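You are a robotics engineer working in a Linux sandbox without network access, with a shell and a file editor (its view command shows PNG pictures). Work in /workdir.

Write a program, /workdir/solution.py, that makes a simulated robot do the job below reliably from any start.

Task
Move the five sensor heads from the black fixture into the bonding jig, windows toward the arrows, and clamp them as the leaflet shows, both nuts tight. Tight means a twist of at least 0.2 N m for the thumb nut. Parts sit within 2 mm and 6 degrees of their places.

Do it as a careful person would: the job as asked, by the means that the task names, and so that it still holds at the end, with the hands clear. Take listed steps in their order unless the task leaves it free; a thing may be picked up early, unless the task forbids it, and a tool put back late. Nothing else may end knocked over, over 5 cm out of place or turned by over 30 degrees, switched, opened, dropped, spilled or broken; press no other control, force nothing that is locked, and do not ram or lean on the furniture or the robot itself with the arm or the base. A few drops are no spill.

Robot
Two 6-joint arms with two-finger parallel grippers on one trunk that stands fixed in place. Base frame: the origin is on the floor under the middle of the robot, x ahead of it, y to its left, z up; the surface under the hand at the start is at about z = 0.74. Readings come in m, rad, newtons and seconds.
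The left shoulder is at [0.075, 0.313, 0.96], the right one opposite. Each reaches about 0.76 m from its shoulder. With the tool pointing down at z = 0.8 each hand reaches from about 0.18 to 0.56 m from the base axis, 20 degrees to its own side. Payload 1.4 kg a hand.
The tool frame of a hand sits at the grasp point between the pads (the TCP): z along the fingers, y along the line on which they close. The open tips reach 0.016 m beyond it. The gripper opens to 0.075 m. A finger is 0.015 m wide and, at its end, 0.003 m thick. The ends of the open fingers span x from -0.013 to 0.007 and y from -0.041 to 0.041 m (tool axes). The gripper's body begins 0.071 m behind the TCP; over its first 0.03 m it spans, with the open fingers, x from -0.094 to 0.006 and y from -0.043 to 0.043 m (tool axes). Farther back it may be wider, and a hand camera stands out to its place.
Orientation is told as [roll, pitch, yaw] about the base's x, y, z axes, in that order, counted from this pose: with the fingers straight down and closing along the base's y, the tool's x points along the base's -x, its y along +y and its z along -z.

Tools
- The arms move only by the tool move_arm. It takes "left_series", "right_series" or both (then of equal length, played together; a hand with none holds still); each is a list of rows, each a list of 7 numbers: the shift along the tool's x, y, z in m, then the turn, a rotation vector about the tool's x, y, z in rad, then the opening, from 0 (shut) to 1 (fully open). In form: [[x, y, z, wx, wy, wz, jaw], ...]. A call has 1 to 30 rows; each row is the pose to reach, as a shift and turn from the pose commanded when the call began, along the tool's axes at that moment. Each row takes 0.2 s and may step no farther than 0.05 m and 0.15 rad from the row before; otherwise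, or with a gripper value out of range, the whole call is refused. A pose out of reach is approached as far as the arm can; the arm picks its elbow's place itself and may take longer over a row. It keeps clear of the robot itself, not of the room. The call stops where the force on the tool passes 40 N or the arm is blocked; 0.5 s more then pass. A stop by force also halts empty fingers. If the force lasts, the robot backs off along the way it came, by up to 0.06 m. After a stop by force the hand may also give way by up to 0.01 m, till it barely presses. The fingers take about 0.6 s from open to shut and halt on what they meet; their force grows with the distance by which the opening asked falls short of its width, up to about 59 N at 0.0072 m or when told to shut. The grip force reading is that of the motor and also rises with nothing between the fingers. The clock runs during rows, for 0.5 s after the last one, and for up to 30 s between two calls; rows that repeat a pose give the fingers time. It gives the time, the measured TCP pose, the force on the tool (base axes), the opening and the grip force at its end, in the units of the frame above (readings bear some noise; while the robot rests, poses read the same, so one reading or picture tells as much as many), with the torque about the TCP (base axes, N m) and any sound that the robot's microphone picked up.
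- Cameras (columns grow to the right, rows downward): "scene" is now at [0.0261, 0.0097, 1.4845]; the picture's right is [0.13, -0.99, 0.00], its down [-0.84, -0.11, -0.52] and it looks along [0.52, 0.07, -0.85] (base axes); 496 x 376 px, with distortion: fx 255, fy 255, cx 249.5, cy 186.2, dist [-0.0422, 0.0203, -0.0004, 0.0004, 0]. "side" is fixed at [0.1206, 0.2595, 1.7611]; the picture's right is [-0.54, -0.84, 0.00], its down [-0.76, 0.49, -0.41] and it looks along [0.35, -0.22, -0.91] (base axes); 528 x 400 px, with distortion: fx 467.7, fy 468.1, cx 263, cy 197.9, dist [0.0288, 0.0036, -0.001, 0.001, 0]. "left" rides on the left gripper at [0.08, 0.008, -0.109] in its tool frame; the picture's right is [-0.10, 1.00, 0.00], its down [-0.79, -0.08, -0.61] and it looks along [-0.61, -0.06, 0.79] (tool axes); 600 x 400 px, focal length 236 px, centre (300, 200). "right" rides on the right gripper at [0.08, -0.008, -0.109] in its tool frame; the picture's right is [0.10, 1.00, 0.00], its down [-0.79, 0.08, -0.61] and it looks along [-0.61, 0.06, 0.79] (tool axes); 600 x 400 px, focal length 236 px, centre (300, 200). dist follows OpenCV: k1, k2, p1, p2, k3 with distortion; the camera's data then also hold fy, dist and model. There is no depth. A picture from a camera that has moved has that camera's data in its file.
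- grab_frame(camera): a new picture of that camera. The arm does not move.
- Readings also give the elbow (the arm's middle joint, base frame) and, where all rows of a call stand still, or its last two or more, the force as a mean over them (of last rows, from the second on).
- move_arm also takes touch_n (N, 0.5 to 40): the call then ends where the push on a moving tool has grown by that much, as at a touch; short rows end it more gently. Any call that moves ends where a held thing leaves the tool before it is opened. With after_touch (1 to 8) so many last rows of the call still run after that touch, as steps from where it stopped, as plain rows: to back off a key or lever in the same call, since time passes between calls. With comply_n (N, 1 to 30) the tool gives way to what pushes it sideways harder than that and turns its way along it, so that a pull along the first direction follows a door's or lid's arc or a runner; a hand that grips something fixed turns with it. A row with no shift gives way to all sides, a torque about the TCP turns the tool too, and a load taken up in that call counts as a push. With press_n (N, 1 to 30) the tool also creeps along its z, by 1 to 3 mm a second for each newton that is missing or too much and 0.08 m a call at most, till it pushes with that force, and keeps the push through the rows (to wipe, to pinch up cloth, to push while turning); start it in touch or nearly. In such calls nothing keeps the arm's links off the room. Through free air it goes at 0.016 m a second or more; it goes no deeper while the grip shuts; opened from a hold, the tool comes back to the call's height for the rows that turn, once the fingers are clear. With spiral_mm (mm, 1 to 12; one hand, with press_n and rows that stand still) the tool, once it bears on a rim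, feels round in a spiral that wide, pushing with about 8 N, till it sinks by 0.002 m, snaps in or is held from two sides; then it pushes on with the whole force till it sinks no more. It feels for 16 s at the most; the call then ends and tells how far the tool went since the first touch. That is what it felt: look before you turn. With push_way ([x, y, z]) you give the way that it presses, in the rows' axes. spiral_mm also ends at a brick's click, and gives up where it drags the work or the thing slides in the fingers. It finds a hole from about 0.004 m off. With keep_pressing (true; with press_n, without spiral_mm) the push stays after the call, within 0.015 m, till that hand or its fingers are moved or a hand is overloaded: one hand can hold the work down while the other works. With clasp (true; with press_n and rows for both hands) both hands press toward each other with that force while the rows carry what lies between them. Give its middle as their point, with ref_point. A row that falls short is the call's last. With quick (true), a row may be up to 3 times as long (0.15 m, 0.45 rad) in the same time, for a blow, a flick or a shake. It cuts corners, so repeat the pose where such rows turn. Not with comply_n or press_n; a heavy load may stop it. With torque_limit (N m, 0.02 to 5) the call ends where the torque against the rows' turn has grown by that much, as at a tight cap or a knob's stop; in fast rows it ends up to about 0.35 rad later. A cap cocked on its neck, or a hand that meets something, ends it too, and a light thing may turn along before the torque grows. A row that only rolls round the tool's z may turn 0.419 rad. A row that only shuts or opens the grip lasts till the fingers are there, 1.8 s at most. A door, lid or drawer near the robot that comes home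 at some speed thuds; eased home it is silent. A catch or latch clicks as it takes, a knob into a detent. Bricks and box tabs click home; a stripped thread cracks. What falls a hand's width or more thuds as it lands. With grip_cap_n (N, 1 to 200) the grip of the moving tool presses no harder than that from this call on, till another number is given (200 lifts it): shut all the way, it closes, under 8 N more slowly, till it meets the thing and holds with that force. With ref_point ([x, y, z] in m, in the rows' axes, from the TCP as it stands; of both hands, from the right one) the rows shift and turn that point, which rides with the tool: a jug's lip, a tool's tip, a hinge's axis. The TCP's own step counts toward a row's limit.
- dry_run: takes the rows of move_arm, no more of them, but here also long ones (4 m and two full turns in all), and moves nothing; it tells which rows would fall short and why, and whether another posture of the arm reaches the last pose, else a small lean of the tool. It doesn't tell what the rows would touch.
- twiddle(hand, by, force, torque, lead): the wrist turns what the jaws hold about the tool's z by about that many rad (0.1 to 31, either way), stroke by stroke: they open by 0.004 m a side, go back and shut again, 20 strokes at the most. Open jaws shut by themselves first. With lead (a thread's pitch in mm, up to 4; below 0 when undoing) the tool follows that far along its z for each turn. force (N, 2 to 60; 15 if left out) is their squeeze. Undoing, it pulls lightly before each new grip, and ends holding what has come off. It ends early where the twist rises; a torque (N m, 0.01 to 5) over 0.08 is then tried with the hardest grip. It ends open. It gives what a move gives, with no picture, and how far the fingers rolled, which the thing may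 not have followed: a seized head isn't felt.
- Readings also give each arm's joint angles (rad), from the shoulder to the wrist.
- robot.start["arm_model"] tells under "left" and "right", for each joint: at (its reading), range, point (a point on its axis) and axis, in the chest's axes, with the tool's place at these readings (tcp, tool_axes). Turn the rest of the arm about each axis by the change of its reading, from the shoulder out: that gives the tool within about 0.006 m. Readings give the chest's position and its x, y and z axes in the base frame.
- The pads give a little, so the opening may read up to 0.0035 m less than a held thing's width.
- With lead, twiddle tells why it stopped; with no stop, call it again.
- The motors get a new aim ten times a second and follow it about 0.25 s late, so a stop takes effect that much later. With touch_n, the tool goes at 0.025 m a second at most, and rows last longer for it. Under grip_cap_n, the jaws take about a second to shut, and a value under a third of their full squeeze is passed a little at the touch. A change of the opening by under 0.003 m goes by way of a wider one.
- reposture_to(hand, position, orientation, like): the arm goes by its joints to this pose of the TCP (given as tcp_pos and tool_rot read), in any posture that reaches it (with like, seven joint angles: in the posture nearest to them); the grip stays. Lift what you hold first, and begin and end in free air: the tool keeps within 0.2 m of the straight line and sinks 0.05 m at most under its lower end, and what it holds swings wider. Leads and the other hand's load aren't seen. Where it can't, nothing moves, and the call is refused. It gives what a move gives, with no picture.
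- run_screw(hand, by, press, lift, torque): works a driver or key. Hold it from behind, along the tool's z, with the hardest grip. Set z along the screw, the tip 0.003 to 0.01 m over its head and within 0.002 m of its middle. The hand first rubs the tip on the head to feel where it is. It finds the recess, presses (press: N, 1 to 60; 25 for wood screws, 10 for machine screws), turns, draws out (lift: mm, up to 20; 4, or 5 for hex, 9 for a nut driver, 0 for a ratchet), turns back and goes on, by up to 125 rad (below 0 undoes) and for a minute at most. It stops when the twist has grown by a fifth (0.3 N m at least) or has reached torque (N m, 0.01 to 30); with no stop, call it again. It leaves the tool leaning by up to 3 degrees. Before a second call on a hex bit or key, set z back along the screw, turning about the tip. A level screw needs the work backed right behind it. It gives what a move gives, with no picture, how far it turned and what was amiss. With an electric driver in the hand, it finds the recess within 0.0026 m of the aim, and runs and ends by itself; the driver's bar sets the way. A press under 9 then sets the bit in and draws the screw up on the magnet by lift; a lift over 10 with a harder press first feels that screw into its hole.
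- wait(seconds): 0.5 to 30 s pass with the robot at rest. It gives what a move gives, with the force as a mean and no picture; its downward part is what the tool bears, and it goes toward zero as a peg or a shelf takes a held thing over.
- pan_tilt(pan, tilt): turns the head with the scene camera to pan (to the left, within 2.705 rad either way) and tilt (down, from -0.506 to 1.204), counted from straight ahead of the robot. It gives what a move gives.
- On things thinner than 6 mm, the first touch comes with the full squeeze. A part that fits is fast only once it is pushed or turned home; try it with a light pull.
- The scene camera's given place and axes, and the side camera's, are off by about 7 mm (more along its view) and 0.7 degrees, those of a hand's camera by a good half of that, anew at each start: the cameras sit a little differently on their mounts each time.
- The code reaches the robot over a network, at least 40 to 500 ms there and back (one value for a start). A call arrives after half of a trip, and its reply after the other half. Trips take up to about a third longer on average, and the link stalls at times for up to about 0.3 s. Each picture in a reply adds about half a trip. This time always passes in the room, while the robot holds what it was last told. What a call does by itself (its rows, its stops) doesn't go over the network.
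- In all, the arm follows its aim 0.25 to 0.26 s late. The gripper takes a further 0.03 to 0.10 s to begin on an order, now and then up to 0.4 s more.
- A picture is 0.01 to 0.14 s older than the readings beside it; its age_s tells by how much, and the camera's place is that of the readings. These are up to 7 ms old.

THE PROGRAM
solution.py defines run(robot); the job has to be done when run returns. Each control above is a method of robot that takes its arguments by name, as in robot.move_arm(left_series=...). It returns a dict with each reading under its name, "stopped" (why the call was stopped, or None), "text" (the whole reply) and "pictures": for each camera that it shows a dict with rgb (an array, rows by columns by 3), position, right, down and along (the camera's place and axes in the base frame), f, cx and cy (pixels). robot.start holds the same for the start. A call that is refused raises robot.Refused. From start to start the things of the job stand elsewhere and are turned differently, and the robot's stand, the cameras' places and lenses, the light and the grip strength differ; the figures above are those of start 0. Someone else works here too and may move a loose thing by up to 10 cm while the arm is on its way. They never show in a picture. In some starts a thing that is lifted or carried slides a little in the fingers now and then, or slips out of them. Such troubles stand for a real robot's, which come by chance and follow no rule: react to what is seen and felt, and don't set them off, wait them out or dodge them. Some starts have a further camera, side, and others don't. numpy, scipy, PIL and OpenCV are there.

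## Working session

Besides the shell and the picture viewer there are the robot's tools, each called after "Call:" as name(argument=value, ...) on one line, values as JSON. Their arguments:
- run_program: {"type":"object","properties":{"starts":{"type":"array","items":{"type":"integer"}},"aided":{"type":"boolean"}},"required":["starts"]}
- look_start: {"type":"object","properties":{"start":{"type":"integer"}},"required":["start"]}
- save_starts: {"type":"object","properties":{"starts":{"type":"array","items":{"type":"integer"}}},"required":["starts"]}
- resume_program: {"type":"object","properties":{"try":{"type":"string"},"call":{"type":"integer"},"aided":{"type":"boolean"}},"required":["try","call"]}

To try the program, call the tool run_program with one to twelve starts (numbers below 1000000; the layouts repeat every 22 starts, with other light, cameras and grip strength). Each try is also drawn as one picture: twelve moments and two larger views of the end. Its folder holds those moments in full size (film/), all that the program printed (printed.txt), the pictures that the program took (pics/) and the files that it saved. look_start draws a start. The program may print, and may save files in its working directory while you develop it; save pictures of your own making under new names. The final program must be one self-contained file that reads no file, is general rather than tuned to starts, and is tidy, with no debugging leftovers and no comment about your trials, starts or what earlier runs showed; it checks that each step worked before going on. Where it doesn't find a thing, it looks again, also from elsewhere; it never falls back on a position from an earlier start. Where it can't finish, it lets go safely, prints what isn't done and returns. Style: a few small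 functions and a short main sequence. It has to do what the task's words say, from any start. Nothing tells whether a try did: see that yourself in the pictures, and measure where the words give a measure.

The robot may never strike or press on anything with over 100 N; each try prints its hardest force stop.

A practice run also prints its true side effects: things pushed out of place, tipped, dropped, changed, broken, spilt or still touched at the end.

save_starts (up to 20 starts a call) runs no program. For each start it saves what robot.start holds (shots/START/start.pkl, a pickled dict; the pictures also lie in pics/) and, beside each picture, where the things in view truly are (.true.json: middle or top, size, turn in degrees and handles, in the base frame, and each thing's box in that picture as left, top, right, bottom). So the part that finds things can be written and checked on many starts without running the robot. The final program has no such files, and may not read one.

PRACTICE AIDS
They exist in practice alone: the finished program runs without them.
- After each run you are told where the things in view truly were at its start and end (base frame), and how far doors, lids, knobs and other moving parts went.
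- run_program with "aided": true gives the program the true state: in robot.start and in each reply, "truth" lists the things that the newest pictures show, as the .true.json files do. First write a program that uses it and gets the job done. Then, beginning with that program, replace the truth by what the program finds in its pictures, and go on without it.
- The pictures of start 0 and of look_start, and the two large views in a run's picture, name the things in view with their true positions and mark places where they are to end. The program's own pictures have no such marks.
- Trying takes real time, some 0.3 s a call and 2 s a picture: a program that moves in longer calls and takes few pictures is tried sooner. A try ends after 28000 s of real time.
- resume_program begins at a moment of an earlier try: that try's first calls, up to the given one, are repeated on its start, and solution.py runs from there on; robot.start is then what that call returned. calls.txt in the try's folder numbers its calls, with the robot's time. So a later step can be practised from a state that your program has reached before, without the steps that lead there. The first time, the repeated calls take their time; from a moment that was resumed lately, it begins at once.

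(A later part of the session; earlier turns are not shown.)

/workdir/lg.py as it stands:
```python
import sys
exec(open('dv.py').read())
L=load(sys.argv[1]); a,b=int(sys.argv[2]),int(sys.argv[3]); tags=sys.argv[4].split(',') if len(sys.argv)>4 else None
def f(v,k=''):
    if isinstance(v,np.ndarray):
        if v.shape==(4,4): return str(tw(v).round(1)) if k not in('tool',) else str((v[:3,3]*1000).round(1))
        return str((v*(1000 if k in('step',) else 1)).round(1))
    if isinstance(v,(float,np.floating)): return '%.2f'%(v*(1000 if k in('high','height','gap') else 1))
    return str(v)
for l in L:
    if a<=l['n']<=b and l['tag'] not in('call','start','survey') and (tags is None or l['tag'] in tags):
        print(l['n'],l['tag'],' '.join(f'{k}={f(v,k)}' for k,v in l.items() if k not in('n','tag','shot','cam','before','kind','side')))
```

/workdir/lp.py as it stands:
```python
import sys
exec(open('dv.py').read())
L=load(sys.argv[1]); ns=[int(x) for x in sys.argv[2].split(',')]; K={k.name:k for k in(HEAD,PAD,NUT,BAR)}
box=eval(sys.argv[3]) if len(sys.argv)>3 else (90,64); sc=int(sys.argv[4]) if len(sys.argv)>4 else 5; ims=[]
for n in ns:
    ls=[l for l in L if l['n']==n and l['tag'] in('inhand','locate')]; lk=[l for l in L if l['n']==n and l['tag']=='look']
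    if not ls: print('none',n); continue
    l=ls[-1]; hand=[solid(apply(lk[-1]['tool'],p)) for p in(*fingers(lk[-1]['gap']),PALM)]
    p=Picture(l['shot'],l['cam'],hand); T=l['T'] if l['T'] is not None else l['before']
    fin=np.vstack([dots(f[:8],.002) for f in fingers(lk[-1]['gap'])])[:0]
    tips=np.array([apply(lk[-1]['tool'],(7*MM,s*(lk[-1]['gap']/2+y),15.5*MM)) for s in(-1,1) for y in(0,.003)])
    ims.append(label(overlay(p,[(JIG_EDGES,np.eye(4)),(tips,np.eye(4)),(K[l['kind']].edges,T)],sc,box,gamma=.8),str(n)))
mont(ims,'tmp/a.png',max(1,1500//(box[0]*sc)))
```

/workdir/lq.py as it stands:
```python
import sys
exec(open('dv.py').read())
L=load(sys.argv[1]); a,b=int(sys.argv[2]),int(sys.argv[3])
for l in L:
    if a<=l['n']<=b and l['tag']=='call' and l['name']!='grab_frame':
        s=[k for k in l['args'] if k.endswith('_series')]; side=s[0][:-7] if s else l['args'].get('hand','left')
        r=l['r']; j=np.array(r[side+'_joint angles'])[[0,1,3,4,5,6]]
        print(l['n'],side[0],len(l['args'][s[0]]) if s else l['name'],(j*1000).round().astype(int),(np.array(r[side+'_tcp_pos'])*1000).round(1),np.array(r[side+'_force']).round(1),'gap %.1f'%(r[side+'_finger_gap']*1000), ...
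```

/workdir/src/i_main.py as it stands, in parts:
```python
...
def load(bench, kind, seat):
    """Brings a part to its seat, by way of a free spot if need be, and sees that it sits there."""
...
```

```bash
cd /workdir && cat > tr.py <<'E'
import sys,pickle,numpy as np
# changes of true places over a run
L=pickle.load(open(f'/workdir/runs/{sys.argv[1]}/log.pkl','rb')); a,b=(int(sys.argv[2]),int(sys.argv[3])) if len(sys.argv)>2 else (0,9999)
known=[]
for l in L:
    if l['tag'] in('call','start') and l['r'].get('truth'):
        new=[]
        for t in l['r']['truth']:
            key=(t['name'],np.array(t['centre']))
            if not any(k[0]==key[0] and np.abs(k[1]-key[1]).max()<.0025 for k in known) and not any(w in t['name'] for w in('tray','leaf')):
                known.append(key); new.append('%s(%.0f,%.0f,%.0f%s)'%(t['name'].split()[-1],*key[1]*1000,' tilt%.0f'%t['tilt'] if t.get('tilt',0)>4 else ''))
        if new and a<=l['n']<=b: print(l['n'],*new,end=' | ')
print()
E
python3 tr.py 029_start12 385 410; python3 tr.py 029_start12 540 960
```

```text
397 pad(679,-152,763 tilt5) | 398 pad(481,-2,830) | 399 pad(403,17,756 tilt6) | 400 pad(401,13,746 tilt5) | 
543 pad(500,122,767) | 547 head(499,71,764 tilt106) pad(501,57,767 tilt90) | 569 bar(632,19,748 tilt10) | 570 pad(464,-22,757 tilt180) head(491,70,762 tilt90) pad(489,31,766 tilt78) head(466,47,758 tilt90) pad(463,122,757 tilt180) pad(481,58,766 tilt90) head(503,-22,762 tilt7) pad(463,14,757 tilt180) bar(485,0,794 tilt17) | 571 head(523,-21,760 tilt20) bar(421,-33,755 tilt5) | 599 bar(423,-36,764 tilt5) | 600 bar(502,54,815) | 602 bar(501,41,813) | 603 bar(503,48,812) | 608 bar(499,51,794) | 610 bar(501,50,781) | 645 bar(501,50,787) | 648 bar(503,57,812) | 661 bar(499,58,801) | 663 bar(501,57,805) | 684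 bar(502,54,807) | 693 bar(501,57,808) | 700 bar(501,50,808) | 703 bar(500,53,801) | 707 bar(501,53,804) | 708 bar(499,50,803) | 739 bar(499,51,790) | 743 bar(501,50,799) | 751 bar(502,50,805) | 840 nut(312,-151,759) | 841 nut(504,-54,810) | 843 nut(504,-51,810) | 849 nut(502,-53,802) | 853 nut(503,-52,806) | 854 nut(501,-57,805) | 857 nut(502,-57,809) | 858 nut(500,-58,797) | 882 nut(468,-439,756) | 883 nut(458,-111,827) | 884 nut(377,16,759) | 885 nut(373,12,747) | 902 nut(377,8,757) | 903 nut(505,159,812) | 908 nut(502,161,802) | 910 nut(504,161,808) | 912 nut(502,157,809) | 920 nut(500,158,797) | 
```

```bash
cd /workdir && python3 lg.py 029_start1 0 1100 plan,early,seated | cut -c1-170; python3 tr.py 029_start1 490 900 | cut -c1-2500; python3 lq.py 029_start12 540 550 | cut -c1-90;  python3 lg.py 029_start12 540 550 line,contact,look,locate | cut -c1-170
```

```text
38 early what=thumb nut at=[ 109.8 -127.4  -12.    -0.    -0.   177.2] now=3.02 later=3.02
40 early what=pressure pad at=[154.  -29.7 -12.    0.   -0.  -80. ] now=14.71 later=30.00
63 early what=clamp bar at=[ 98.1  37.4 -12.   -0.   -0.   94.6] now=9.59 later=9.59
69 plan what=sensor head at=[ 19.7 207.3  22.1  -0.    0.  -90.2] arm=left grip=y0 l20 r8 a0 to=[-160.  -40.  -12.    0.    0.   45.] cost=1.65
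89 plan what=sensor head at=[-159.8  -41.3  -12.     0.     0.    43.2] arm=right grip=y0 l25 r0 a0 to=[  0.  -72.    3.8   0.    0.    0. ] cost=0.27
122 seated what=sensor head miss=[ 0.4  0.1 -0.7] turn=-0.31
128 plan what=sensor head at=[ 19.6 246.5  22.1  -0.    0.  -90. ] arm=left grip=y0 l20 r8 a0 to=[-160.  -40.  -12.    0.    0.   45.] cost=1.67
146 plan what=sensor head at=[-159.7  -40.3  -12.    -0.     0.    46.5] arm=right grip=y0 l25 r0 a0 to=[  0.  -36.    3.8   0.    0.    0. ] cost=0.56
179 seated what=sensor head miss=[ 0.1 -0.2 -0.3] turn=-0.06
184 plan what=sensor head at=[ 19.6 285.4  22.1  -0.   -0.  -89.7] arm=left grip=y0 l30 r8 a0 to=[0.  0.  3.8 0.  0.  0. ] cost=2.24
231 seated what=sensor head miss=[-0.2  0.4 -0.2] turn=1.33
236 plan what=sensor head at=[ 19.3 324.3  22.1   0.   -0.  -90. ] arm=left grip=y0 l25 r8 a0 to=[ 0.  36.   3.8  0.   0.   0. ] cost=1.76
266 seated what=sensor head miss=[ 0.1 -0.1 -0.6] turn=-2.70
271 plan what=sensor head at=[ 25.4 362.9  22.1   0.   -0.  -89.9] arm=left grip=y0 l20 r8 a0 to=[ 0.  72.   3.8  0.   0.   0. ] cost=1.78
306 seated what=sensor head miss=[-0.  -0.1 -0.5] turn=-2.05
312 plan what=pressure pad at=[-109.8    2.   -12.     0.    -0.   -19.8] arm=right grip=y0 l25 r0 a0 to=[  0.  -72.    9.8   0.    0.    0. ] cost=0.39
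355 seated what=pressure pad miss=[-0.  -0.1 -0.1] turn=0.16
361 plan what=pressure pad at=[-186.     0.7  -12.     0.    -0.   134.3] arm=right grip=y0 l25 r0 a0 to=[  0.  -36.    9.8   0.    0.    0. ] cost=0.89
408 seated what=pressure pad miss=[ 0.1 -0.2 -0.1] turn=-1.22
414 plan what=pressure pad at=[  -5.  -223.5   -8.     0.    -0.    82.6] arm=right grip=y0 l30 r0 a0 to=[0.  0.  9.8 0.  0.  0. ] cost=1.36
444 seated what=pressure pad miss=[-0.3  0.2 -0.2] turn=0.05
450 plan what=pressure pad at=[ -88.4 -247.5  -12.    -0.    -0.    63.5] arm=right grip=y0 l35 r0 a0 to=[ 0.  36.   9.8  0.   0.   0. ] cost=2.40
486 seated what=pressure pad miss=[ 0.3 -0.2 -0.1] turn=-1.29
500 plan what=pressure pad at=[  39.2 -300.3   -8.    -0.    -0.   137.6] arm=right grip=y0 l20 r0 a0 to=[-160.    0.  -12.    0.    0.    0.] cost=0.26
517 plan what=pressure pad at=[-161.5    3.2  -12.     0.     0.  -179.9] arm=left grip=y0 l20 r0 a0 to=[ 0.  72.   9.8  0.   0.   0. ] cost=0.32
551 seated what=pressure pad miss=[-0.6 -0.5  0.1] turn=0.35
557 plan what=clamp bar at=[ 98.   37.1 -12.   -0.   -0.   94.6] arm=left grip=y0 l35 r16 a-72 to=[-130.  -40.  -12.    0.    0.  -70.] cost=9.57
577 plan what=clamp bar at=[-130.2  -35.6  -12.    -0.    -0.   109.7] arm=left grip=y0 l35 r0 a-54 to=[  0.    0.   20.8  -0.   -0.  -90. ] cost=3.66
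612 seated what=clamp bar miss=[-0.3 -0.4  0. ] turn=0.25
618 plan what=thumb nut at=[-167.  -114.2  -12.    -0.    -0.    91.7] arm=right grip=y0 l20 r0 a2 to=[   0. -108.   38.    0.    0.   15.] cost=0.53
645 seated what=thumb nut miss=[ 0.1 -0.1 -0.5] turn=-5.60
651 plan what=thumb nut at=[ 109.7 -127.3  -12.     0.    -0.    91.4] arm=right grip=y0 l40 r0 a2 to=[-190.    0.  -12.    0.    0.   45.] cost=3.01
671 plan what=thumb nut at=[-191.1    0.7  -12.    -0.    -0.  -179.8] arm=left grip=y0 l20 r0 a2 to=[  0. 108.  38.   0.   0. -15.] cost=0.51
728 seated what=thumb nut miss=[ 0.  -0.1 -0.6] turn=5.71
490 pad(589,-300,750) | 506 pad(594,-300,761) | 507 pad(465,-52,830) | 508 pad(393,8,761) | 509 pad(388,3,746) | 528 pad(393,-2,760) | 529 pad(554,72,783) | 531 pad(553,75,783) | 534 pad(549,76,771) | 544 pad(550,72,767) | 566 bar(651,37,749 tilt9) | 567 bar(493,-26,811 tilt5) | 568 bar(422,-37,750 tilt5) | 569 bar(420,-36,746) | 589 bar(424,-38,757) | 590 bar(551,2,803) | 593 bar(554,4,806) | 601 bar(552,1,808) | 603 bar(549,1,790) | 605 bar(549,1,779) | 625 nut(390,-110,760) | 626 nut(555,-105,815) | 629 nut(554,-102,815) | 631 nut(550,-104,802) | 633 nut(553,-103,809) | 635 nut(553,-106,809) | 638 nut(550,-108,797) | 660 nut(665,-125,760) | 661 nut(471,-13,826) | 662 nut(363,5,759) | 663 nut(359,0,747) | 708 nut(364,-5,761) | 709 nut(554,111,815) | 711 nut(550,113,802) | 713 nut(553,112,811) | 715 nut(551,105,811) | 721 nut(550,108,797) | 788 nut(550,-108,794) | 860 nut(550,-108,791) | 
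541 l 2 [ 400  911 1276  737 1759  387] [503.6 128.5 785.6] [-2.3  0.1 -0.9] gap 17.2 
543 l 8 [ 400  932 1272  738 1759  387] [501.1 130.1 776.5] [-3.9  1.1  5.6] gap 17.2 
545 l 5 [ 400  948 1272  737 1759  387] [498.9 130.9 769.6] [-2.8  1.7 -0.4] gap 29.3 
546 l 7 [ 398  915 1276  731 1758  387] [504.4 128.5 784.3] [ 0.7 -0.6 -3.2] gap 29.3 
547 l 18 [ 414 1159  730 1215 1555 -487] [510.3 122.  804.2] [ 0.8 -0.3  1.9] gap 74.9 
549 l 21 [ 407  888 1264  742 1855  590] [515.5 129.4 800.2] [ 0.3 -0.3  2.3] gap 74.9 
540 look tool=[ 2.6 70.5 38.5] gap=17.20 fixed=True share=0.90 count=256
540 line off=2.23 step=[ 0.7 -0.   0.   3.1  0.6  1. ] height=5.80
542 look tool=[ 2.3 70.9 38.4] gap=17.20 fixed=True share=0.89 count=253
542 line off=1.11 step=[-0.  -0.   0.   1.2 -0.1  0.8] height=5.75
544 look tool=[-0.4 72.  28.8] gap=17.20 fixed=True share=0.89 count=243
544 contact high=0.14 miss=[-0.6  0.3  0.1  1.   2.5  0. ] aim=(0, 0)
548 look tool=[ 7.6 66.1 51.4] gap=74.90 fixed=True share=0.91 count=197
548 locate T=[-0.1 72.5  9.8  0.   0.   0.1] share=0.92
550 look tool=[14.7 73.5 53.2] gap=74.90 fixed=True share=0.87 count=205
550 locate T=[-0.  72.3  9.8  0.   0.   0.9] share=0.93
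```

```bash
cd /workdir && python3 lg.py 029_start15 330 710 plan,depth,held,gauge,contact,seated | cut -c1-150; python3 tr.py 029_start15 400 760 | sed 's/[0-9]* pad(55[0-9],[-0-9]*,7[678][0-9]) | //g' | cut -c1-1500
```

```text
330 depth high=-0.15 miss=[ 0.   0.1 -0.2  0.8  0.1  0.1]
331 held miss=[ 0.9 -0.4  0.3  0.8  0.3  0.1] fixed=True
341 gauge high=-0.45 miss=[ 1.7  1.  -0.3  1.   0.4  0.4]
348 contact high=0.09 miss=[-1.  -0.3  0.1 -0.5  1.  -0.1] aim=(0, 0)
354 seated what=pressure pad miss=[-0.2 -0.3 -0.2] turn=-0.76
360 plan what=pressure pad at=[-147.9 -166.6  -12.     0.    -0.   -62. ] arm=left grip=y0 l30 r0 a0 to=[  0.  -36.    9.8   0.    0.    0. ] cost=0.7
367 depth high=-1.54 miss=[ 0.2  0.6 -1.9 -0.3  0.1 -0.9]
368 held miss=[ 1.2  0.5 -1.1 -0.3  0.2 -1. ] fixed=False
377 gauge high=-0.68 miss=[ 0.9 -1.6 -0.5  0.8  0.9  0.4]
387 contact high=0.18 miss=[-0.9  0.6  0.2  0.3  1.6  0.1] aim=(0, 0)
393 seated what=pressure pad miss=[-0.2  0.5  0.1] turn=-0.03
399 plan what=pressure pad at=[-135.  -310.4  -12.     0.    -0.  -126.7] arm=right grip=y0 l35 r0 a0 to=[0.  0.  9.8 0.  0.  0. ] cost=2.19
413 depth high=4.06 miss=[ 3.   2.8  2.8 -0.4 -1.   0.9]
425 depth high=4.04 miss=[ 3.2  2.7  2.7 -0.4 -1.   0.9]
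437 depth high=3.06 miss=[ 3.2  2.6  1.5 -0.1 -1.1  1.3]
449 depth high=4.22 miss=[ 3.6  3.1  2.6 -0.6 -1.   0.7]
457 plan what=pressure pad at=[-134.9 -310.3  -12.    -0.    -0.    53.2] arm=right grip=y0 l35 r0 a0 to=[0.  0.  9.8 0.  0.  0. ] cost=2.19
467 depth high=1.04 miss=[ 0.9  1.2  0.6 -0.9 -0.6 -0.4]
468 held miss=[ 0.3  1.8  1.1 -0.9 -0.6 -0.4] fixed=False
477 gauge high=-0.69 miss=[-0.1 -0.4 -0.5  1.7  0.2  0.5]
487 contact high=6.16 miss=[ 2.2  1.8  6.2  1.1 -0.2 -0.1] aim=(0, 0)
502 contact high=6.17 miss=[ 1.9  1.1  6.2  0.9 -0.3 -0. ] aim=(0, 0)
515 contact high=6.17 miss=[ 4.7  3.9  6.2  1.3 -0.6  0.1] aim=(0, 0)
528 contact high=6.15 miss=[ 1.9  0.7  6.1  0.7 -0.  -0. ] aim=(0, 0)
536 contact high=6.12 miss=[ 3.3  2.9  6.1  1.2 -0.3  0. ] aim=(0, 0)
550 contact high=6.19 miss=[ 1.1  0.6  6.2  0.8 -0.2  0. ] aim=(0, 0)
556 gauge high=1.93 miss=[ 2.9  1.7  2.1  2.1 -0.5  0.4]
570 contact high=-4.98 miss=[-2.3 -1.5 -5.   0.4  1.5  0.1] aim=(0, 0)
574 contact high=-5.16 miss=[-2.4 -1.5 -5.2  0.4  2.1  0.1] aim=(0, 0)
584 contact high=-5.19 miss=[-2.3 -2.  -5.2  0.2  1.7  0. ] aim=(0, 0)
588 contact high=-5.10 miss=[-2.7 -2.4 -5.1  0.2  1.4 -0. ] aim=(0, 0)
595 contact high=-5.09 miss=[-2.6 -2.3 -5.1  0.2  1.3 -0. ] aim=(0, 0)
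599 contact high=-5.07 miss=[-2.3 -2.2 -5.1  0.2  1.2 -0. ] aim=(0, 0)
610 plan what=pressure pad at=[-131.9   -6.9  -12.     0.     0.    43.7] arm=left grip=y0 l25 r0 a0 to=[0.  0.  9.8 0.  0.  0. ] cost=0.51
618 depth high=1.20 miss=[ 0.7  0.4  1.  -0.5 -1.2 -0.5]
619 held miss=[ 0.8  0.5  1.2 -0.5 -1.2 -0.4] fixed=True
626 gauge high=1.33 miss=[ 1.7 -1.   1.5  1.   1.2  0.3]
643 contact high=-5.02 miss=[-2.4  1.1 -5.   0.1  2.6  0. ] aim=(0, 0)
649 contact high=-5.20 miss=[-3.3  1.8 -5.2  0.2  2.8 -0. ] aim=(0, 0)
653 contact high=-5.18 miss=[-3.2  1.8 -5.2  0.2  2.8  0. ] aim=(0, 0)
657 contact high=-5.22 miss=[-3.   1.8 -5.2  0.2  2.8 -0.1] aim=(0, 0)
663 contact high=-5.10 miss=[-4.2  2.5 -5.1  0.3  2.7  0. ] aim=(0, 0)
672 contact high=-5.22 miss=[-3.1  1.6 -5.2  0.1  2.7 -0. ] aim=(0, 0)
682 gauge high=-2.19 miss=[ 0.4  0.  -1.9  1.   1.7  0.2]
692 gauge high=-0.34 miss=[-0.  -0.3 -0.1  1.1  1.7  0.2]
699 contact high=-2.27 miss=[-2.3  0.8 -2.3  0.2  2.5 -0. ] aim=(0, 0)
710 plan what=pressure pad at=[   1.  -411.7   -8.    -0.    -0.  -174.2] arm=right grip=y0 l20 r-8 a0 to=[-160.  -80.  -12.    0.    0.   45.] cost=1
469 pad(426,-261,761) | 470 pad(539,-56,826) | 476 head(550,53,762 tilt14) pad(549,54,771) | 516 head(554,55,763) | 527 head(557,56,763) | 535 head(560,58,763) | 541 pad(549,47,775) | 555 head(563,60,763) | 559 head(562,63,763) pad(546,49,774) | 563 pad(549,54,784) | 569 pad(544,48,764) | 578 pad(548,51,783) | 601 pad(423,48,762) | 602 pad(418,43,746) | 620 pad(423,39,759) | 627 head(563,66,762 tilt11)642 pad(546,51,764) | 698 pad(549,51,764) | 700 head(565,69,761) | 730 pad(458,-87,828 tilt6) | 731 pad(397,-24,758 tilt8) | 732 pad(393,-27,747 tilt8) | 752 pad(397,-31,759) | 753 pad(487,6,828) | 
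```

```bash
cd /workdir && python3 lg.py 029_start5 690 825 plan,seated,depth,stroke,tight,locate | cut -c1-130 | tail -42;  python3 lg.py 029_start3 40 62 plan,early,skip,depth,locate,line | cut -c1-170; python3 lp.py 029_start3 49,51,53,61 '(110,80)' 3; cp tmp/a.png tmp/b.png; python3 lp.py 029_start5 802,804,806,809 '(110,80)' 3; python3 -c "
import cv2,numpy as np
a,b=cv2.imread('tmp/a.png'),cv2.imread('tmp/b.png'); w=max(a.shape[1],b.shape[1]); f=lambda x:np.pad(x,((0,0),(0,w-x.shape[1]),(0,0))); cv2.imwrite('tmp/a.png',np.vstack([f(b),f(a)]))"
```

```text
694 locate T=[  -0.1 -108.7   36.7    0.    -0.    -0.8] share=0.84
694 stroke z=36.31 miss=[-1.2 -3.2 -0.1] fixed=True
701 locate T=[  -0.1 -108.5   36.3    0.    -0.     0.5] share=0.82
701 stroke z=36.06 miss=[-0.5  1.7  0.5] fixed=True
708 locate T=[  -0.2 -108.8   36.1    0.    -0.    -0.4] share=0.78
708 stroke z=35.57 miss=[ 1.1  0.4 -0.4] fixed=True
715 locate T=[   0.1 -108.7   35.6    0.    -0.    -0.8] share=0.78
715 stroke z=35.06 miss=[ 0.4 -0.3 -0.3] fixed=True
722 locate T=[  -0.9 -109.4   35.     0.    -0.    -1. ] share=0.77
722 stroke z=34.43 miss=[-0.2  2.   0.1] fixed=False
729 locate T=[  -0.1 -108.5   34.4    0.    -0.    -0. ] share=0.70
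729 stroke z=34.10 miss=[-0.8 -1.7  0.3] fixed=True
736 locate T=[   0.1 -108.8   34.1    0.    -0.    -1. ] share=0.72
736 stroke z=33.58 miss=[-0.3  0.1  0.1] fixed=True
743 locate T=[  -1.  -109.2   33.4    0.    -0.    -1. ] share=0.78
743 stroke z=33.11 miss=[1.2 0.5 0.1] fixed=False
750 locate T=[   0.1 -108.8   33.1    0.    -0.    -0.5] share=0.73
750 stroke z=32.52 miss=[-1.7 -1.4  0.3] fixed=True
767 locate T=[  -0.2 -108.3   32.5    0.    -0.     1.1] share=0.74
767 stroke z=32.41 miss=[ 0.8  1.1 -0.2] fixed=True
784 locate T=[  -0.1 -108.6   32.4    0.    -0.    -0.4] share=0.76
784 stroke z=32.04 miss=[0.9 0.3 0.2] fixed=True
799 locate T=[  -0.5 -108.1   32.    -0.    -0.    -0. ] share=0.80
801 locate T=[  -0.2 -108.6   32.     0.    -0.    -2.9] share=0.84
801 tight T=[  -0.  -108.1   31.5    0.     0.    -2.9] tight=True
806 locate T=[  0.9 108.7  36.5   0.   -0.   75.6] share=0.40
809 locate T=[  0.7 108.8  36.5   0.   -0.   66.6] share=0.48
812 locate T=[  0.9 108.7  36.5   0.   -0.   63.5] share=0.43
815 locate T=[  1.1 109.9  36.5   0.    0.   76.4] share=0.54
818 locate T=[  0.6 108.7  36.5   0.   -0.   73.5] share=0.54
821 locate T=[  0.6 109.6  36.5   0.   -0.   76.8] share=0.52
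40 locate T=[ 187.4 -162.9  -12.2    0.    -0.  -143.7] share=0.93
40 early what=pressure pad at=[ 189.9 -161.2  -12.     0.    -0.  -143.7] now=4.91 later=4.91
42 locate T=[ 93.2 -36.  -12.1  -0.    0.   97. ] share=0.93
42 early what=clamp bar at=[ 93.2 -36.  -12.   -0.    0.   97. ] now=4.88 later=4.88
48 locate T=[  29.1  174.7    0.2   -0.    -0.  -178.2] share=0.84
48 plan what=sensor head at=[  29.1  174.7    0.2   -0.    -0.  -178.2] arm=right grip=y270 l50 r-16 a0 to=[-160.   40.  -12.    0.    0.   90.] cost=12.02
53 locate T=[  29.5  172.1   -0.8    0.    -0.  -177.7] share=0.68
53 line off=2.90 step=[  0.   -0.    0.   19.1  -8.1 -16.4] height=12.00
56 locate T=[  29.5  170.6    0.1    0.    -0.  -177.2] share=0.66
56 line off=1.82 step=[ 0.  -0.   0.  12.4  8.9 -8.9] height=8.80
58 locate T=[  29.5  170.9    0.1    0.    -0.  -178.1] share=0.71
59 line off=1.06 step=[ 0.   0.   0.  -1.4 -3.5 13.2] height=14.06
61 locate T=[ 34.3 179.5   0.2  -0.    0.  178.7] share=0.28
none 49
none 51
none 802
none 804
```

```bash
cd /workdir; ls src; wc -l src/*; cat mk.py; cat harness.py; cat tmp/ed.py
```

```text
a_geom.py
b_vision.py
c_arm.py
d_cal.py
e_survey.py
f_plan.py
g_bench.py
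h_handle.py
i_main.py
   66 src/a_geom.py
  239 src/b_vision.py
  264 src/c_arm.py
   44 src/d_cal.py
  128 src/e_survey.py
  118 src/f_plan.py
   65 src/g_bench.py
  263 src/h_handle.py
   87 src/i_main.py
 1274 total
import sys,glob
body=''.join(open(f).read().rstrip('\n')+'\n\n\n' for f in sorted(glob.glob('/workdir/src/*.py'))).rstrip('\n')+'\n'
for f in sys.argv[1:]:
    if ':' in f: a,b=f.split(':'); body+=f'\nRESUME=({a!r},{b})\n'
    else: body+='\n\n'+open(f).read()
open('/workdir/solution.py','w').write(body); compile(body,'s','exec'); print(len(body.splitlines()),'lines')
# ======== development harness
import pickle, time as _time, traceback
np.set_printoptions(precision=2, suppress=True, linewidth=200)
LOG=[]
RESUME=globals().get('RESUME')
def note(tag,**k): LOG.append(dict(tag=tag,n=Spy.n,**k))
def tw(T): return twist(T)/spread(1,1)
class _P(pickle.Pickler):
    def persistent_id(s,o):
        if isinstance(o,Kind): return 'kind:'+o.name
        if isinstance(o,Spy): return 'robot:'
        if isinstance(o,type) and globals().get(o.__name__) is o and o.__name__ not in ('Rotation','ConvexHull'): return 'class:'+o.__name__
def mark(*state):
    with open(f'state_{Spy.n}.pkl','wb') as f: _P(f).dump(state)
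def restore(robot):
    class U(pickle.Unpickler):
        def persistent_load(s,p):
            a,b=p.split(':')
            return robot if a=='robot' else globals()[b] if a=='class' else {k.name:k for k in (HEAD,PAD,BAR,NUT)}[b]
    Spy.n=RESUME[1]
    return U(open(f'/workdir/runs/{RESUME[0]}/state_{RESUME[1]}.pkl','rb')).load()
class Spy:
    n=0
    def __init__(s,r): s.r=r; s.start=r.start; s.Refused=r.Refused; s.last=r.start; s.truth=r.start.get('truth'); LOG.append(dict(tag='start',n=0,r=r.start))
    def __getattr__(s,name):
        def f(**k):
            r=getattr(s.r,name)(**k); Spy.n+=1
            if 'time' in r: s.last=r
            if r.get('truth'): s.truth=r['truth']
            keep={a:b for a,b in r.items()}
            if r.get('pictures'): keep['pictures']={c:{**p,'rgb':cv2.imencode('.png',p['rgb'])[1]} for c,p in r['pictures'].items()}
            LOG.append(dict(tag='call',n=Spy.n,name=name,args=k,r=keep))
            return r
        return f
_run=run
def run(robot):
    try: _run(Spy(robot))
    except Trouble as t: print("GAVE UP",t)
    except Exception: print(traceback.format_exc()[-700:])
    finally: pickle.dump(LOG,open('log.pkl','wb'))
def sub(f,a,b,n=1):
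    p='/workdir/src/'+f+'.py'; s=open(p).read()
    assert s.count(a)>=1 and (n==0 or s.count(a)==n),(f,a,s.count(a))
    open(p,'w').write(s.replace(a,b))
def redef(f,head,new):
    """replace the def/class that starts with head (with its indentation) by new"""
    p='/workdir/src/'+f+'.py'; L=open(p).read().split('\n')
    i=[k for k,l in enumerate(L) if l.startswith(head)]; assert len(i)==1,(f,head,i); i=i[0]
    ind=len(head)-len(head.lstrip()); j=i+1
    while j<len(L) and (not L[j].strip() or len(L[j])-len(L[j].lstrip())>ind): j+=1
    while not L[j-1].strip(): j-=1
    open(p,'w').write('\n'.join(L[:i]+(new.strip('\n').split('\n') if new.strip() else [])+L[j:]))
```

```bash
cd /workdir; cat src/a_*.py src/b_*.py
```

```text
"""Loads five sensor heads into the bonding jig and clamps them: heads, pads, bar, thumb nuts.

All places are told in the jig's frame: the origin is the middle of its plate's top, the arrows
point along -x, z is up. Poses are 4 x 4 matrices; units are m, rad, N and s.
"""
import itertools

import cv2
import numpy as np
from numpy.linalg import inv, norm
from scipy.spatial import ConvexHull
from scipy.spatial.transform import Rotation

MM, DEG = 1e-3, np.pi / 180
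EX, EY, EZ = np.eye(3)
TABLE = -12 * MM


class Trouble(Exception):
    """A step did not work."""


# ---------------------------------------------------------------- geometry

def pose(shift=(0, 0, 0), turn=(0, 0, 0)):
    T = np.eye(4)
    T[:3, :3], T[:3, 3] = cv2.Rodrigues(np.array(turn, float))[0], shift
    return T


def twist(T):
    """The shift and rotation vector of a pose."""
    return np.r_[T[:3, 3], Rotation.from_matrix(T[:3, :3]).as_rotvec()]


def apply(T, points):
    return np.asarray(points) @ T[:3, :3].T + T[:3, 3]


def carried(T):
    """Turns a small motion of a frame into that of a frame that rides on it at T."""
    R = T[:3, :3].T
    return np.block([[R, R @ np.cross(np.eye(3), T[:3, 3]).T], [0 * R, R]])


def flat(x, y, z, yaw=0.0):
    return pose((x, y, z), yaw * EZ)


def heading(T):
    return np.arctan2(T[1, 0], T[0, 0])


def wrapped(angle, period=2 * np.pi):
    return (angle + period / 2) % period - period / 2


def downward(yaw, lean=0.0, roll=0.0):
    """A tool that points down, leant away from its camera and rolled sideways."""
    return pose(turn=yaw * EZ) @ pose(turn=roll * EX) @ pose(turn=(np.pi - lean) * EY)


def spread(shift, turn):
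    """Six tolerances from mm and degrees, each given for all axes or for x, y, z."""
    return np.r_[np.ones(3) * shift * MM, np.ones(3) * turn * DEG]

def block(length, width, low, high):
    """The corners of an upright box about the z axis."""
    return np.array(list(itertools.product((-length / 2, length / 2), (-width / 2, width / 2), (low, high))))


def solid(points):
    """The bounding planes of the convex body around some points."""
    return np.unique(ConvexHull(points).equations.round(7), axis=0)


def outside(planes, points):
    return (points @ planes[:, :3].T + planes[:, 3]).max(-1)


def hidden(planes, eye, points, margin):
    """Which points a body, grown by margin, hides from the eye."""
    a = planes[:, :3] @ eye + planes[:, 3] - margin
    b = points @ planes[:, :3].T + planes[:, 3] - margin
    t = a / np.where(a == b, 1e-12, a - b)
    return np.where(a >= b, t, 0).max(1).clip(0) < np.where(a < b, t, 1).min(1).clip(None, 1)


# ---------------------------------------------------------------- what the things look like

BLUER, GREENER, BRIGHTER, ANY = np.array([-1., 0, 1]), np.array([-.5, 1, -.5]), np.ones(3) / 3, np.zeros(3)
EDGE, OUTLINE, CREASE = (0, 1, 1), (0, 1, 0), (0, 0, 1)


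def line(a, b, faces, tint, shown, step):
    """Samples along an edge (in mm): place, direction, the normals of its two faces, the change of
    colour on its way out, and whether it shows when none, one or both of the faces do."""
    a, b = np.array(a, float), np.array(b, float)
    n = max(1, int(norm(b - a) / step))
    return [np.r_[(a + (b - a) * (k + .5) / n) * MM, (b - a) / norm(b - a), *faces, tint, shown] for k in range(n)]


def prism(corners, top, bottom=None, tint=ANY, shown=EDGE, step=2.0):
    """The edges of an upright prism on a counter-clockwise polygon; without bottom, of its top alone."""
    ring = np.array(corners, float)
    sides = np.roll(ring, -1, 0) - ring
    normals = np.c_[sides[:, 1], -sides[:, 0], 0 * ring[:, 0]] / norm(sides, axis=1)[:, None]
    rows = []
    for a, b, n, before in zip(ring, ring + sides, normals, np.roll(normals, 1, 0)):
        rows += line([*a, top], [*b, top], (EZ, n), tint, shown, step)
        if bottom is not None:
            rows += line([*a, bottom], [*b, bottom], (-EZ, n), tint, shown, step)
            rows += line([*a, bottom], [*a, top], (before, n), tint, OUTLINE, step)
    return rows


def oblong(length, width, x=0.0, y=0.0):
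    return [(x + i * length / 2, y + j * width / 2) for i, j in ((-1, -1), (1, -1), (1, 1), (-1, 1))]


def circle(radius, x=0.0, y=0.0, n=24):
    a = np.arange(n) * 2 * np.pi / n
    return np.c_[x + radius * np.cos(a), y + radius * np.sin(a)]


POCKETS = np.arange(-2, 3) * 36.0
STUDS = np.array([-108.0, 108.0])


def jig_edges():
    rows = prism(oblong(95, 269), -.6, tint=BLUER, shown=OUTLINE, step=6)
    rows += prism(oblong(35.7, 183.6), 3.5, step=6) + prism(oblong(8, 110, -40.85), 0, step=7)
    for y in POCKETS:
        rows += prism([(-31.7, y), (-21.4, y - 5.7), (-21.4, y + 5.7)], 0, tint=-BLUER, step=3)
        for rim in oblong(27.2, 19.3, 0, y), oblong(23.2, 15.2, 0, y)[::-1]:
            rows += prism(rim, 5.85, tint=-BRIGHTER, shown=CREASE, step=6)
    for y in STUDS:
        rows += prism(circle(5.9, 0, y), 21.6, shown=CREASE) + prism(circle(2.07, 0, y, 8), 43, shown=OUTLINE)
        rows += [row for row in prism(circle(2.97, 0, y), 40, 26) if row[5] > .9]
    for x, y in oblong(75.9, 250):
        rows += prism(circle(1.85, x, y, 8), 4, tint=BRIGHTER)
    return np.array(rows)


def shaped(corners, top, bottom, tint, step=1.5):
    """The edges of a prism whose outline shows a change of tint and whose creases show any change."""
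    return prism(corners, top, bottom, tint, OUTLINE, step) + prism(corners, top, None, ANY, CREASE, step)


class Kind:
    """A sort of thing: its size in mm, its edges, the turns that leave it alike, how high it is gripped."""

    def __init__(self, name, size, edges, turns, entry, grip_height=3, squeeze=4.5):
        self.name, self.size, self.edges = name, np.array(size) * MM, np.array(edges)
        self.turns, self.grip_height = np.arange(turns) * 2 * np.pi / turns, grip_height * MM
        self.headings = np.arange(-4, 5, 2) * DEG if size[0] > 100 else np.arange(0, 360 / turns, 15) * DEG
        self.entry, self.squeeze, self.corners = entry * MM, squeeze * MM, block(*self.size[:2], 0, self.size[2])

    def alike(self, T):
        return [T @ pose(turn=turn * EZ) for turn in self.turns]


JIG_EDGES = jig_edges()
JIG_BLOCKS = [block(96, 270, -12, 0) * MM, block(36, 184, 0, 4) * MM,
              *((block(w, w, 0, top) + (0, y, 0)) * MM for y in STUDS for w, top in ((12, 22), (6, 43)))]
FIXTURE_EDGES = np.array(prism(oblong(70, 200), 22, -12, BRIGHTER, OUTLINE, 4))
FIXTURE_BLOCKS = [block(70, 200, -12, 22) * MM, block(40, 230, -12, 0) * MM]
WINDOW = prism(oblong(8.5, 7.9, -3.97), 10.4, tint=BRIGHTER, step=1)
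LABEL = prism(oblong(6.2, 5.4, 5.7, -2.6), 10, tint=BRIGHTER, step=1.3)
HEAD_TOP = np.array(prism(oblong(21.1, 13.05), 10, step=1.5) + WINDOW + LABEL)
HEAD = Kind("sensor head", (21, 13, 10), prism(oblong(21.1, 13.05), 10, shown=OUTLINE, step=1.5) + WINDOW + LABEL, 1, 2, 4.2)
PAD = Kind("pressure pad", (26, 18, 11), shaped(oblong(25.94, 17.98), 10.8, .2, BLUER), 2, 4)
BAR = Kind("clamp bar", (240, 18, 11), shaped(oblong(240.1, 18), 10.73, .45, -GREENER, 3) +
           [row for x in STUDS for row in prism(circle(3.45, x, 0, 16), 10.73, tint=BRIGHTER)], 2, 22.2, 3, 9)
NUT = Kind("thumb nut", (24.6, 24.6, 14), shaped(circle(12.32, n=40), 13.8, 4.2, BLUER) +
           prism(circle(3.2, n=12), 13.8, tint=BRIGHTER), 24, 5, 4, 6)


# ---------------------------------------------------------------- pictures

class Picture:
    """A camera's picture, with the camera's pose and the bodies that stand in its view."""

    def __init__(self, data, camera, screens=()):
        self.rgb = data["rgb"].astype(np.float32)
        self.camera, self.screens = camera, list(screens)
        self.focal = np.array([data["f"], data.get("fy", data["f"])])
        self.centre = np.array([data["cx"], data["cy"]])
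        self.lens = data.get("dist", np.zeros(5))

    def project(self, points):
        """The pixels of points, and which of them lie in the picture."""
        c = apply(inv(self.camera), points)
        x, y = np.moveaxis(c[..., :2] / np.maximum(c[..., 2:], 1e-3), -1, 0).clip(-2, 2)
        k1, k2, p1, p2, k3 = self.lens
        r = x * x + y * y
        g = 1 + r * (k1 + r * (k2 + r * k3))
        px = np.stack([x * g + 2 * p1 * x * y + p2 * (r + 2 * x * x),
                       y * g + 2 * p2 * x * y + p1 * (r + 2 * y * y)], -1) * self.focal + self.centre
        return px, (px > 3).all(-1) & (px < np.array(self.rgb.shape[1::-1]) - 4).all(-1)

    def displaced(self, point, shift, leeway):
        """The likeliest motion of a point that shifts its pixel; leeway holds the ways it may go, as columns."""
        goal, way = self.project(point)[0] + shift, np.zeros(3)
        for _ in range(2):
            px = self.project(point + leeway @ way)[0]
            J = (self.project(point + leeway @ way + leeway.T / 10)[0] - px).T * 10
            way = np.linalg.lstsq(J, goal - px + J @ way)[0]
        return leeway @ way

    def colours(self, px):
        px = px.astype(np.float32)
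        return cv2.remap(self.rgb, px[..., 0], px[..., 1], cv2.INTER_CUBIC).clip(0, 255)

    def showing(self, edges, T, margin):
        """The edge samples of a thing at T that the camera can see."""
        eye, points = self.camera[:3, 3], apply(T, edges[:, :3])
        back = apply(inv(T), eye) - edges[:, :3]
        faces = ((back * edges[:, 6:9]).sum(1) > 0).astype(int) + ((back * edges[:, 9:12]).sum(1) > 0)
        keep = (edges[np.arange(len(edges)), 15 + faces] > 0) & self.project(points)[1]
        for planes in self.screens:
            keep &= ~hidden(planes, eye, points, margin)
        return edges[keep]

    def normals(self, edges, T):
        """The pixels of edge samples, and the way out across the edge at each."""
        px, ahead, out = (self.project(apply(T, edges[:, :3] + 1e-4 * d))[0]
                          for d in (0, edges[:, 3:6], edges[:, 9:12]))
        normal = (ahead - px)[:, ::-1] * (1, -1) / (norm(ahead - px, axis=1)[:, None] + 1e-12)
        return px, normal * np.where((normal * (out - px)).sum(1) < 0, -1, 1)[:, None]

    def find_edges(self, edges, T, reach):
        """For each sample: its normal in the picture, the nearest fitting edge along it, and if there is one."""
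        px, normal = self.normals(edges, T)
        along, s = normal[:, ::-1] * (1, -1), np.arange(-reach - 1, reach + 1.1, .5)
        grid = px[:, None] + s[:, None] * normal[:, None]
        profile = np.mean([self.colours(grid + k * along[:, None]) for k in (-1, 0, 1)], 0)
        rise = norm(profile[:, 2:] - profile[:, :-2], axis=2)
        shade = np.log(profile + 12)
        tinted = ((shade[:, 2:] - shade[:, :-2]) * edges[:, None, 12:15]).sum(2) > .025
        tinted |= ~edges[:, 12:15].any(1)[:, None]
        a, b, c = rise[:, :-2], rise[:, 1:-1], rise[:, 2:]
        score = np.sqrt(b) * ((b >= a) & (b > c) & (b > 6) & tinted[:, 1:-1]) * np.exp(-(s[2:-2] / reach) ** 2)
        offset = s[2:-2] + .25 * (a - c) / np.minimum(a - 2 * b + c, -1e-6)
        found = px + offset[np.arange(len(px)), score.argmax(1)][:, None] * normal
        return normal, found, score.max(1) > 0

    def fit(self, edges, guess, doubt, reaches=(6, 3, 2, 1.5), about=np.eye(4), start=None):
        """The pose at which a thing's edges match the picture, and which samples do. The guess is
        good to within doubt, which is told for a frame that rides on the thing at about."""
        T, trust = guess if start is None else start, carried(about).T @ np.diag(doubt ** -2) @ carried(about)
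        for reach in reaches:
            seen = self.showing(edges, T, MM)
            if len(seen) < 10:
                return guess, np.zeros(1, bool)
            normal, found, good = self.find_edges(seen, T, reach)
            if reach > 4:
                good &= seen[:, 12:15].any(1) & (seen[:, 16] > 0)
            for _ in range(4):
                miss = ((self.project(apply(T, seen[:, :3]))[0] - found) * normal).sum(1)
                M = inv(self.camera) @ T
                c = apply(M, seen[:, :3])
                g = np.c_[normal, -(normal * c[:, :2]).sum(1) / c[:, 2]] @ M[:3, :3] * self.focal[0] / c[:, 2:]
                J, scale = np.c_[g, np.cross(seen[:, :3], g)], reach / 3
                w = good / (scale * (1 + (miss / scale) ** 2)) ** 2
                step = np.linalg.solve(J.T @ (J * w[:, None]) + trust, J.T @ (w * miss) + trust @ twist(inv(guess) @ T))
                T = T @ pose(-step[:3], -step[3:])
        return T, good & (np.abs(miss) < .7)

    def search(self, edges, guesses, span, leeway):
        """Slides each guess over the picture, up to span m, to where its edges meet the strongest ones."""
        shade = cv2.GaussianBlur(np.sqrt(self.rgb), (0, 0), .7)
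        dx, dy = (cv2.Sobel(shade, cv2.CV_32F, *order) / 8 for order in ((1, 0), (0, 1)))
        r = 1 + int(span * self.focal[0] / norm(guesses[0][:3, 3] - self.camera[:3, 3]))
        maps, found = {}, []
        for T in guesses:
            seen = self.showing(edges, T, 0)
            if len(seen) < 10:
                continue
            px, normal = self.normals(seen, T)
            score = np.zeros((2 * r + 1, 2 * r + 1), np.float32)
            for (u, v), k, tint in zip(px.round().astype(int), np.arctan2(*normal.T[::-1]) * 8 / np.pi, seen[:, 12:15]):
                key = (round(k) % 16, *tint)
                if key not in maps:
                    a = key[0] * np.pi / 8
                    across, along = dx * np.cos(a) + dy * np.sin(a), dy * np.cos(a) - dx * np.sin(a)
                    rise = norm(across, axis=2) * (across @ tint >= 0) - norm(along, axis=2)
                    maps[key] = np.pad(cv2.dilate(rise.clip(0, .5).astype(np.float32), None), r)
                score += maps[key][v:v + 2 * r + 1, u:u + 2 * r + 1]
            score = cv2.GaussianBlur(score, (0, 0), .8)
            shift = np.array(np.unravel_index(score.argmax(), score.shape))[::-1] - r
            moved = self.displaced(apply(T, seen[:, :3]).mean(0), shift, T[:3, :3] @ leeway)
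            found.append((score.max() / len(seen), T, pose(moved) @ T))
        return [item[1:] for item in sorted(found, key=lambda item: -item[0])]

    def find(self, kind, guesses, span, doubt, about=np.eye(4)):
        """The pose of a part that lies within span of one of some guesses, and the share of its edges that fit."""
        starts = self.search(kind.edges, guesses, span, about[:3, :3] * doubt[:3])[:8]
        if kind is BAR:
            starts = [(guess, T @ pose(((inv(T) @ guess)[0, 3] + x) * EX)) for guess, T in starts[:1]
                      for x in np.arange(-span, span, .002)]
        fits = [self.fit(kind.edges, guess, doubt, (3, 2, 1.5, 1.5), about, T) for guess, T in starts]
        if kind is HEAD:
            fits = sorted(fits, key=lambda fit: self.fit(HEAD_TOP, fit[0], doubt / 100, (1.5,))[1].mean())[-1:]
        return max(((T, matched.mean()) for T, matched in fits), key=lambda fit: fit[1], default=(guesses[0], 0))
```

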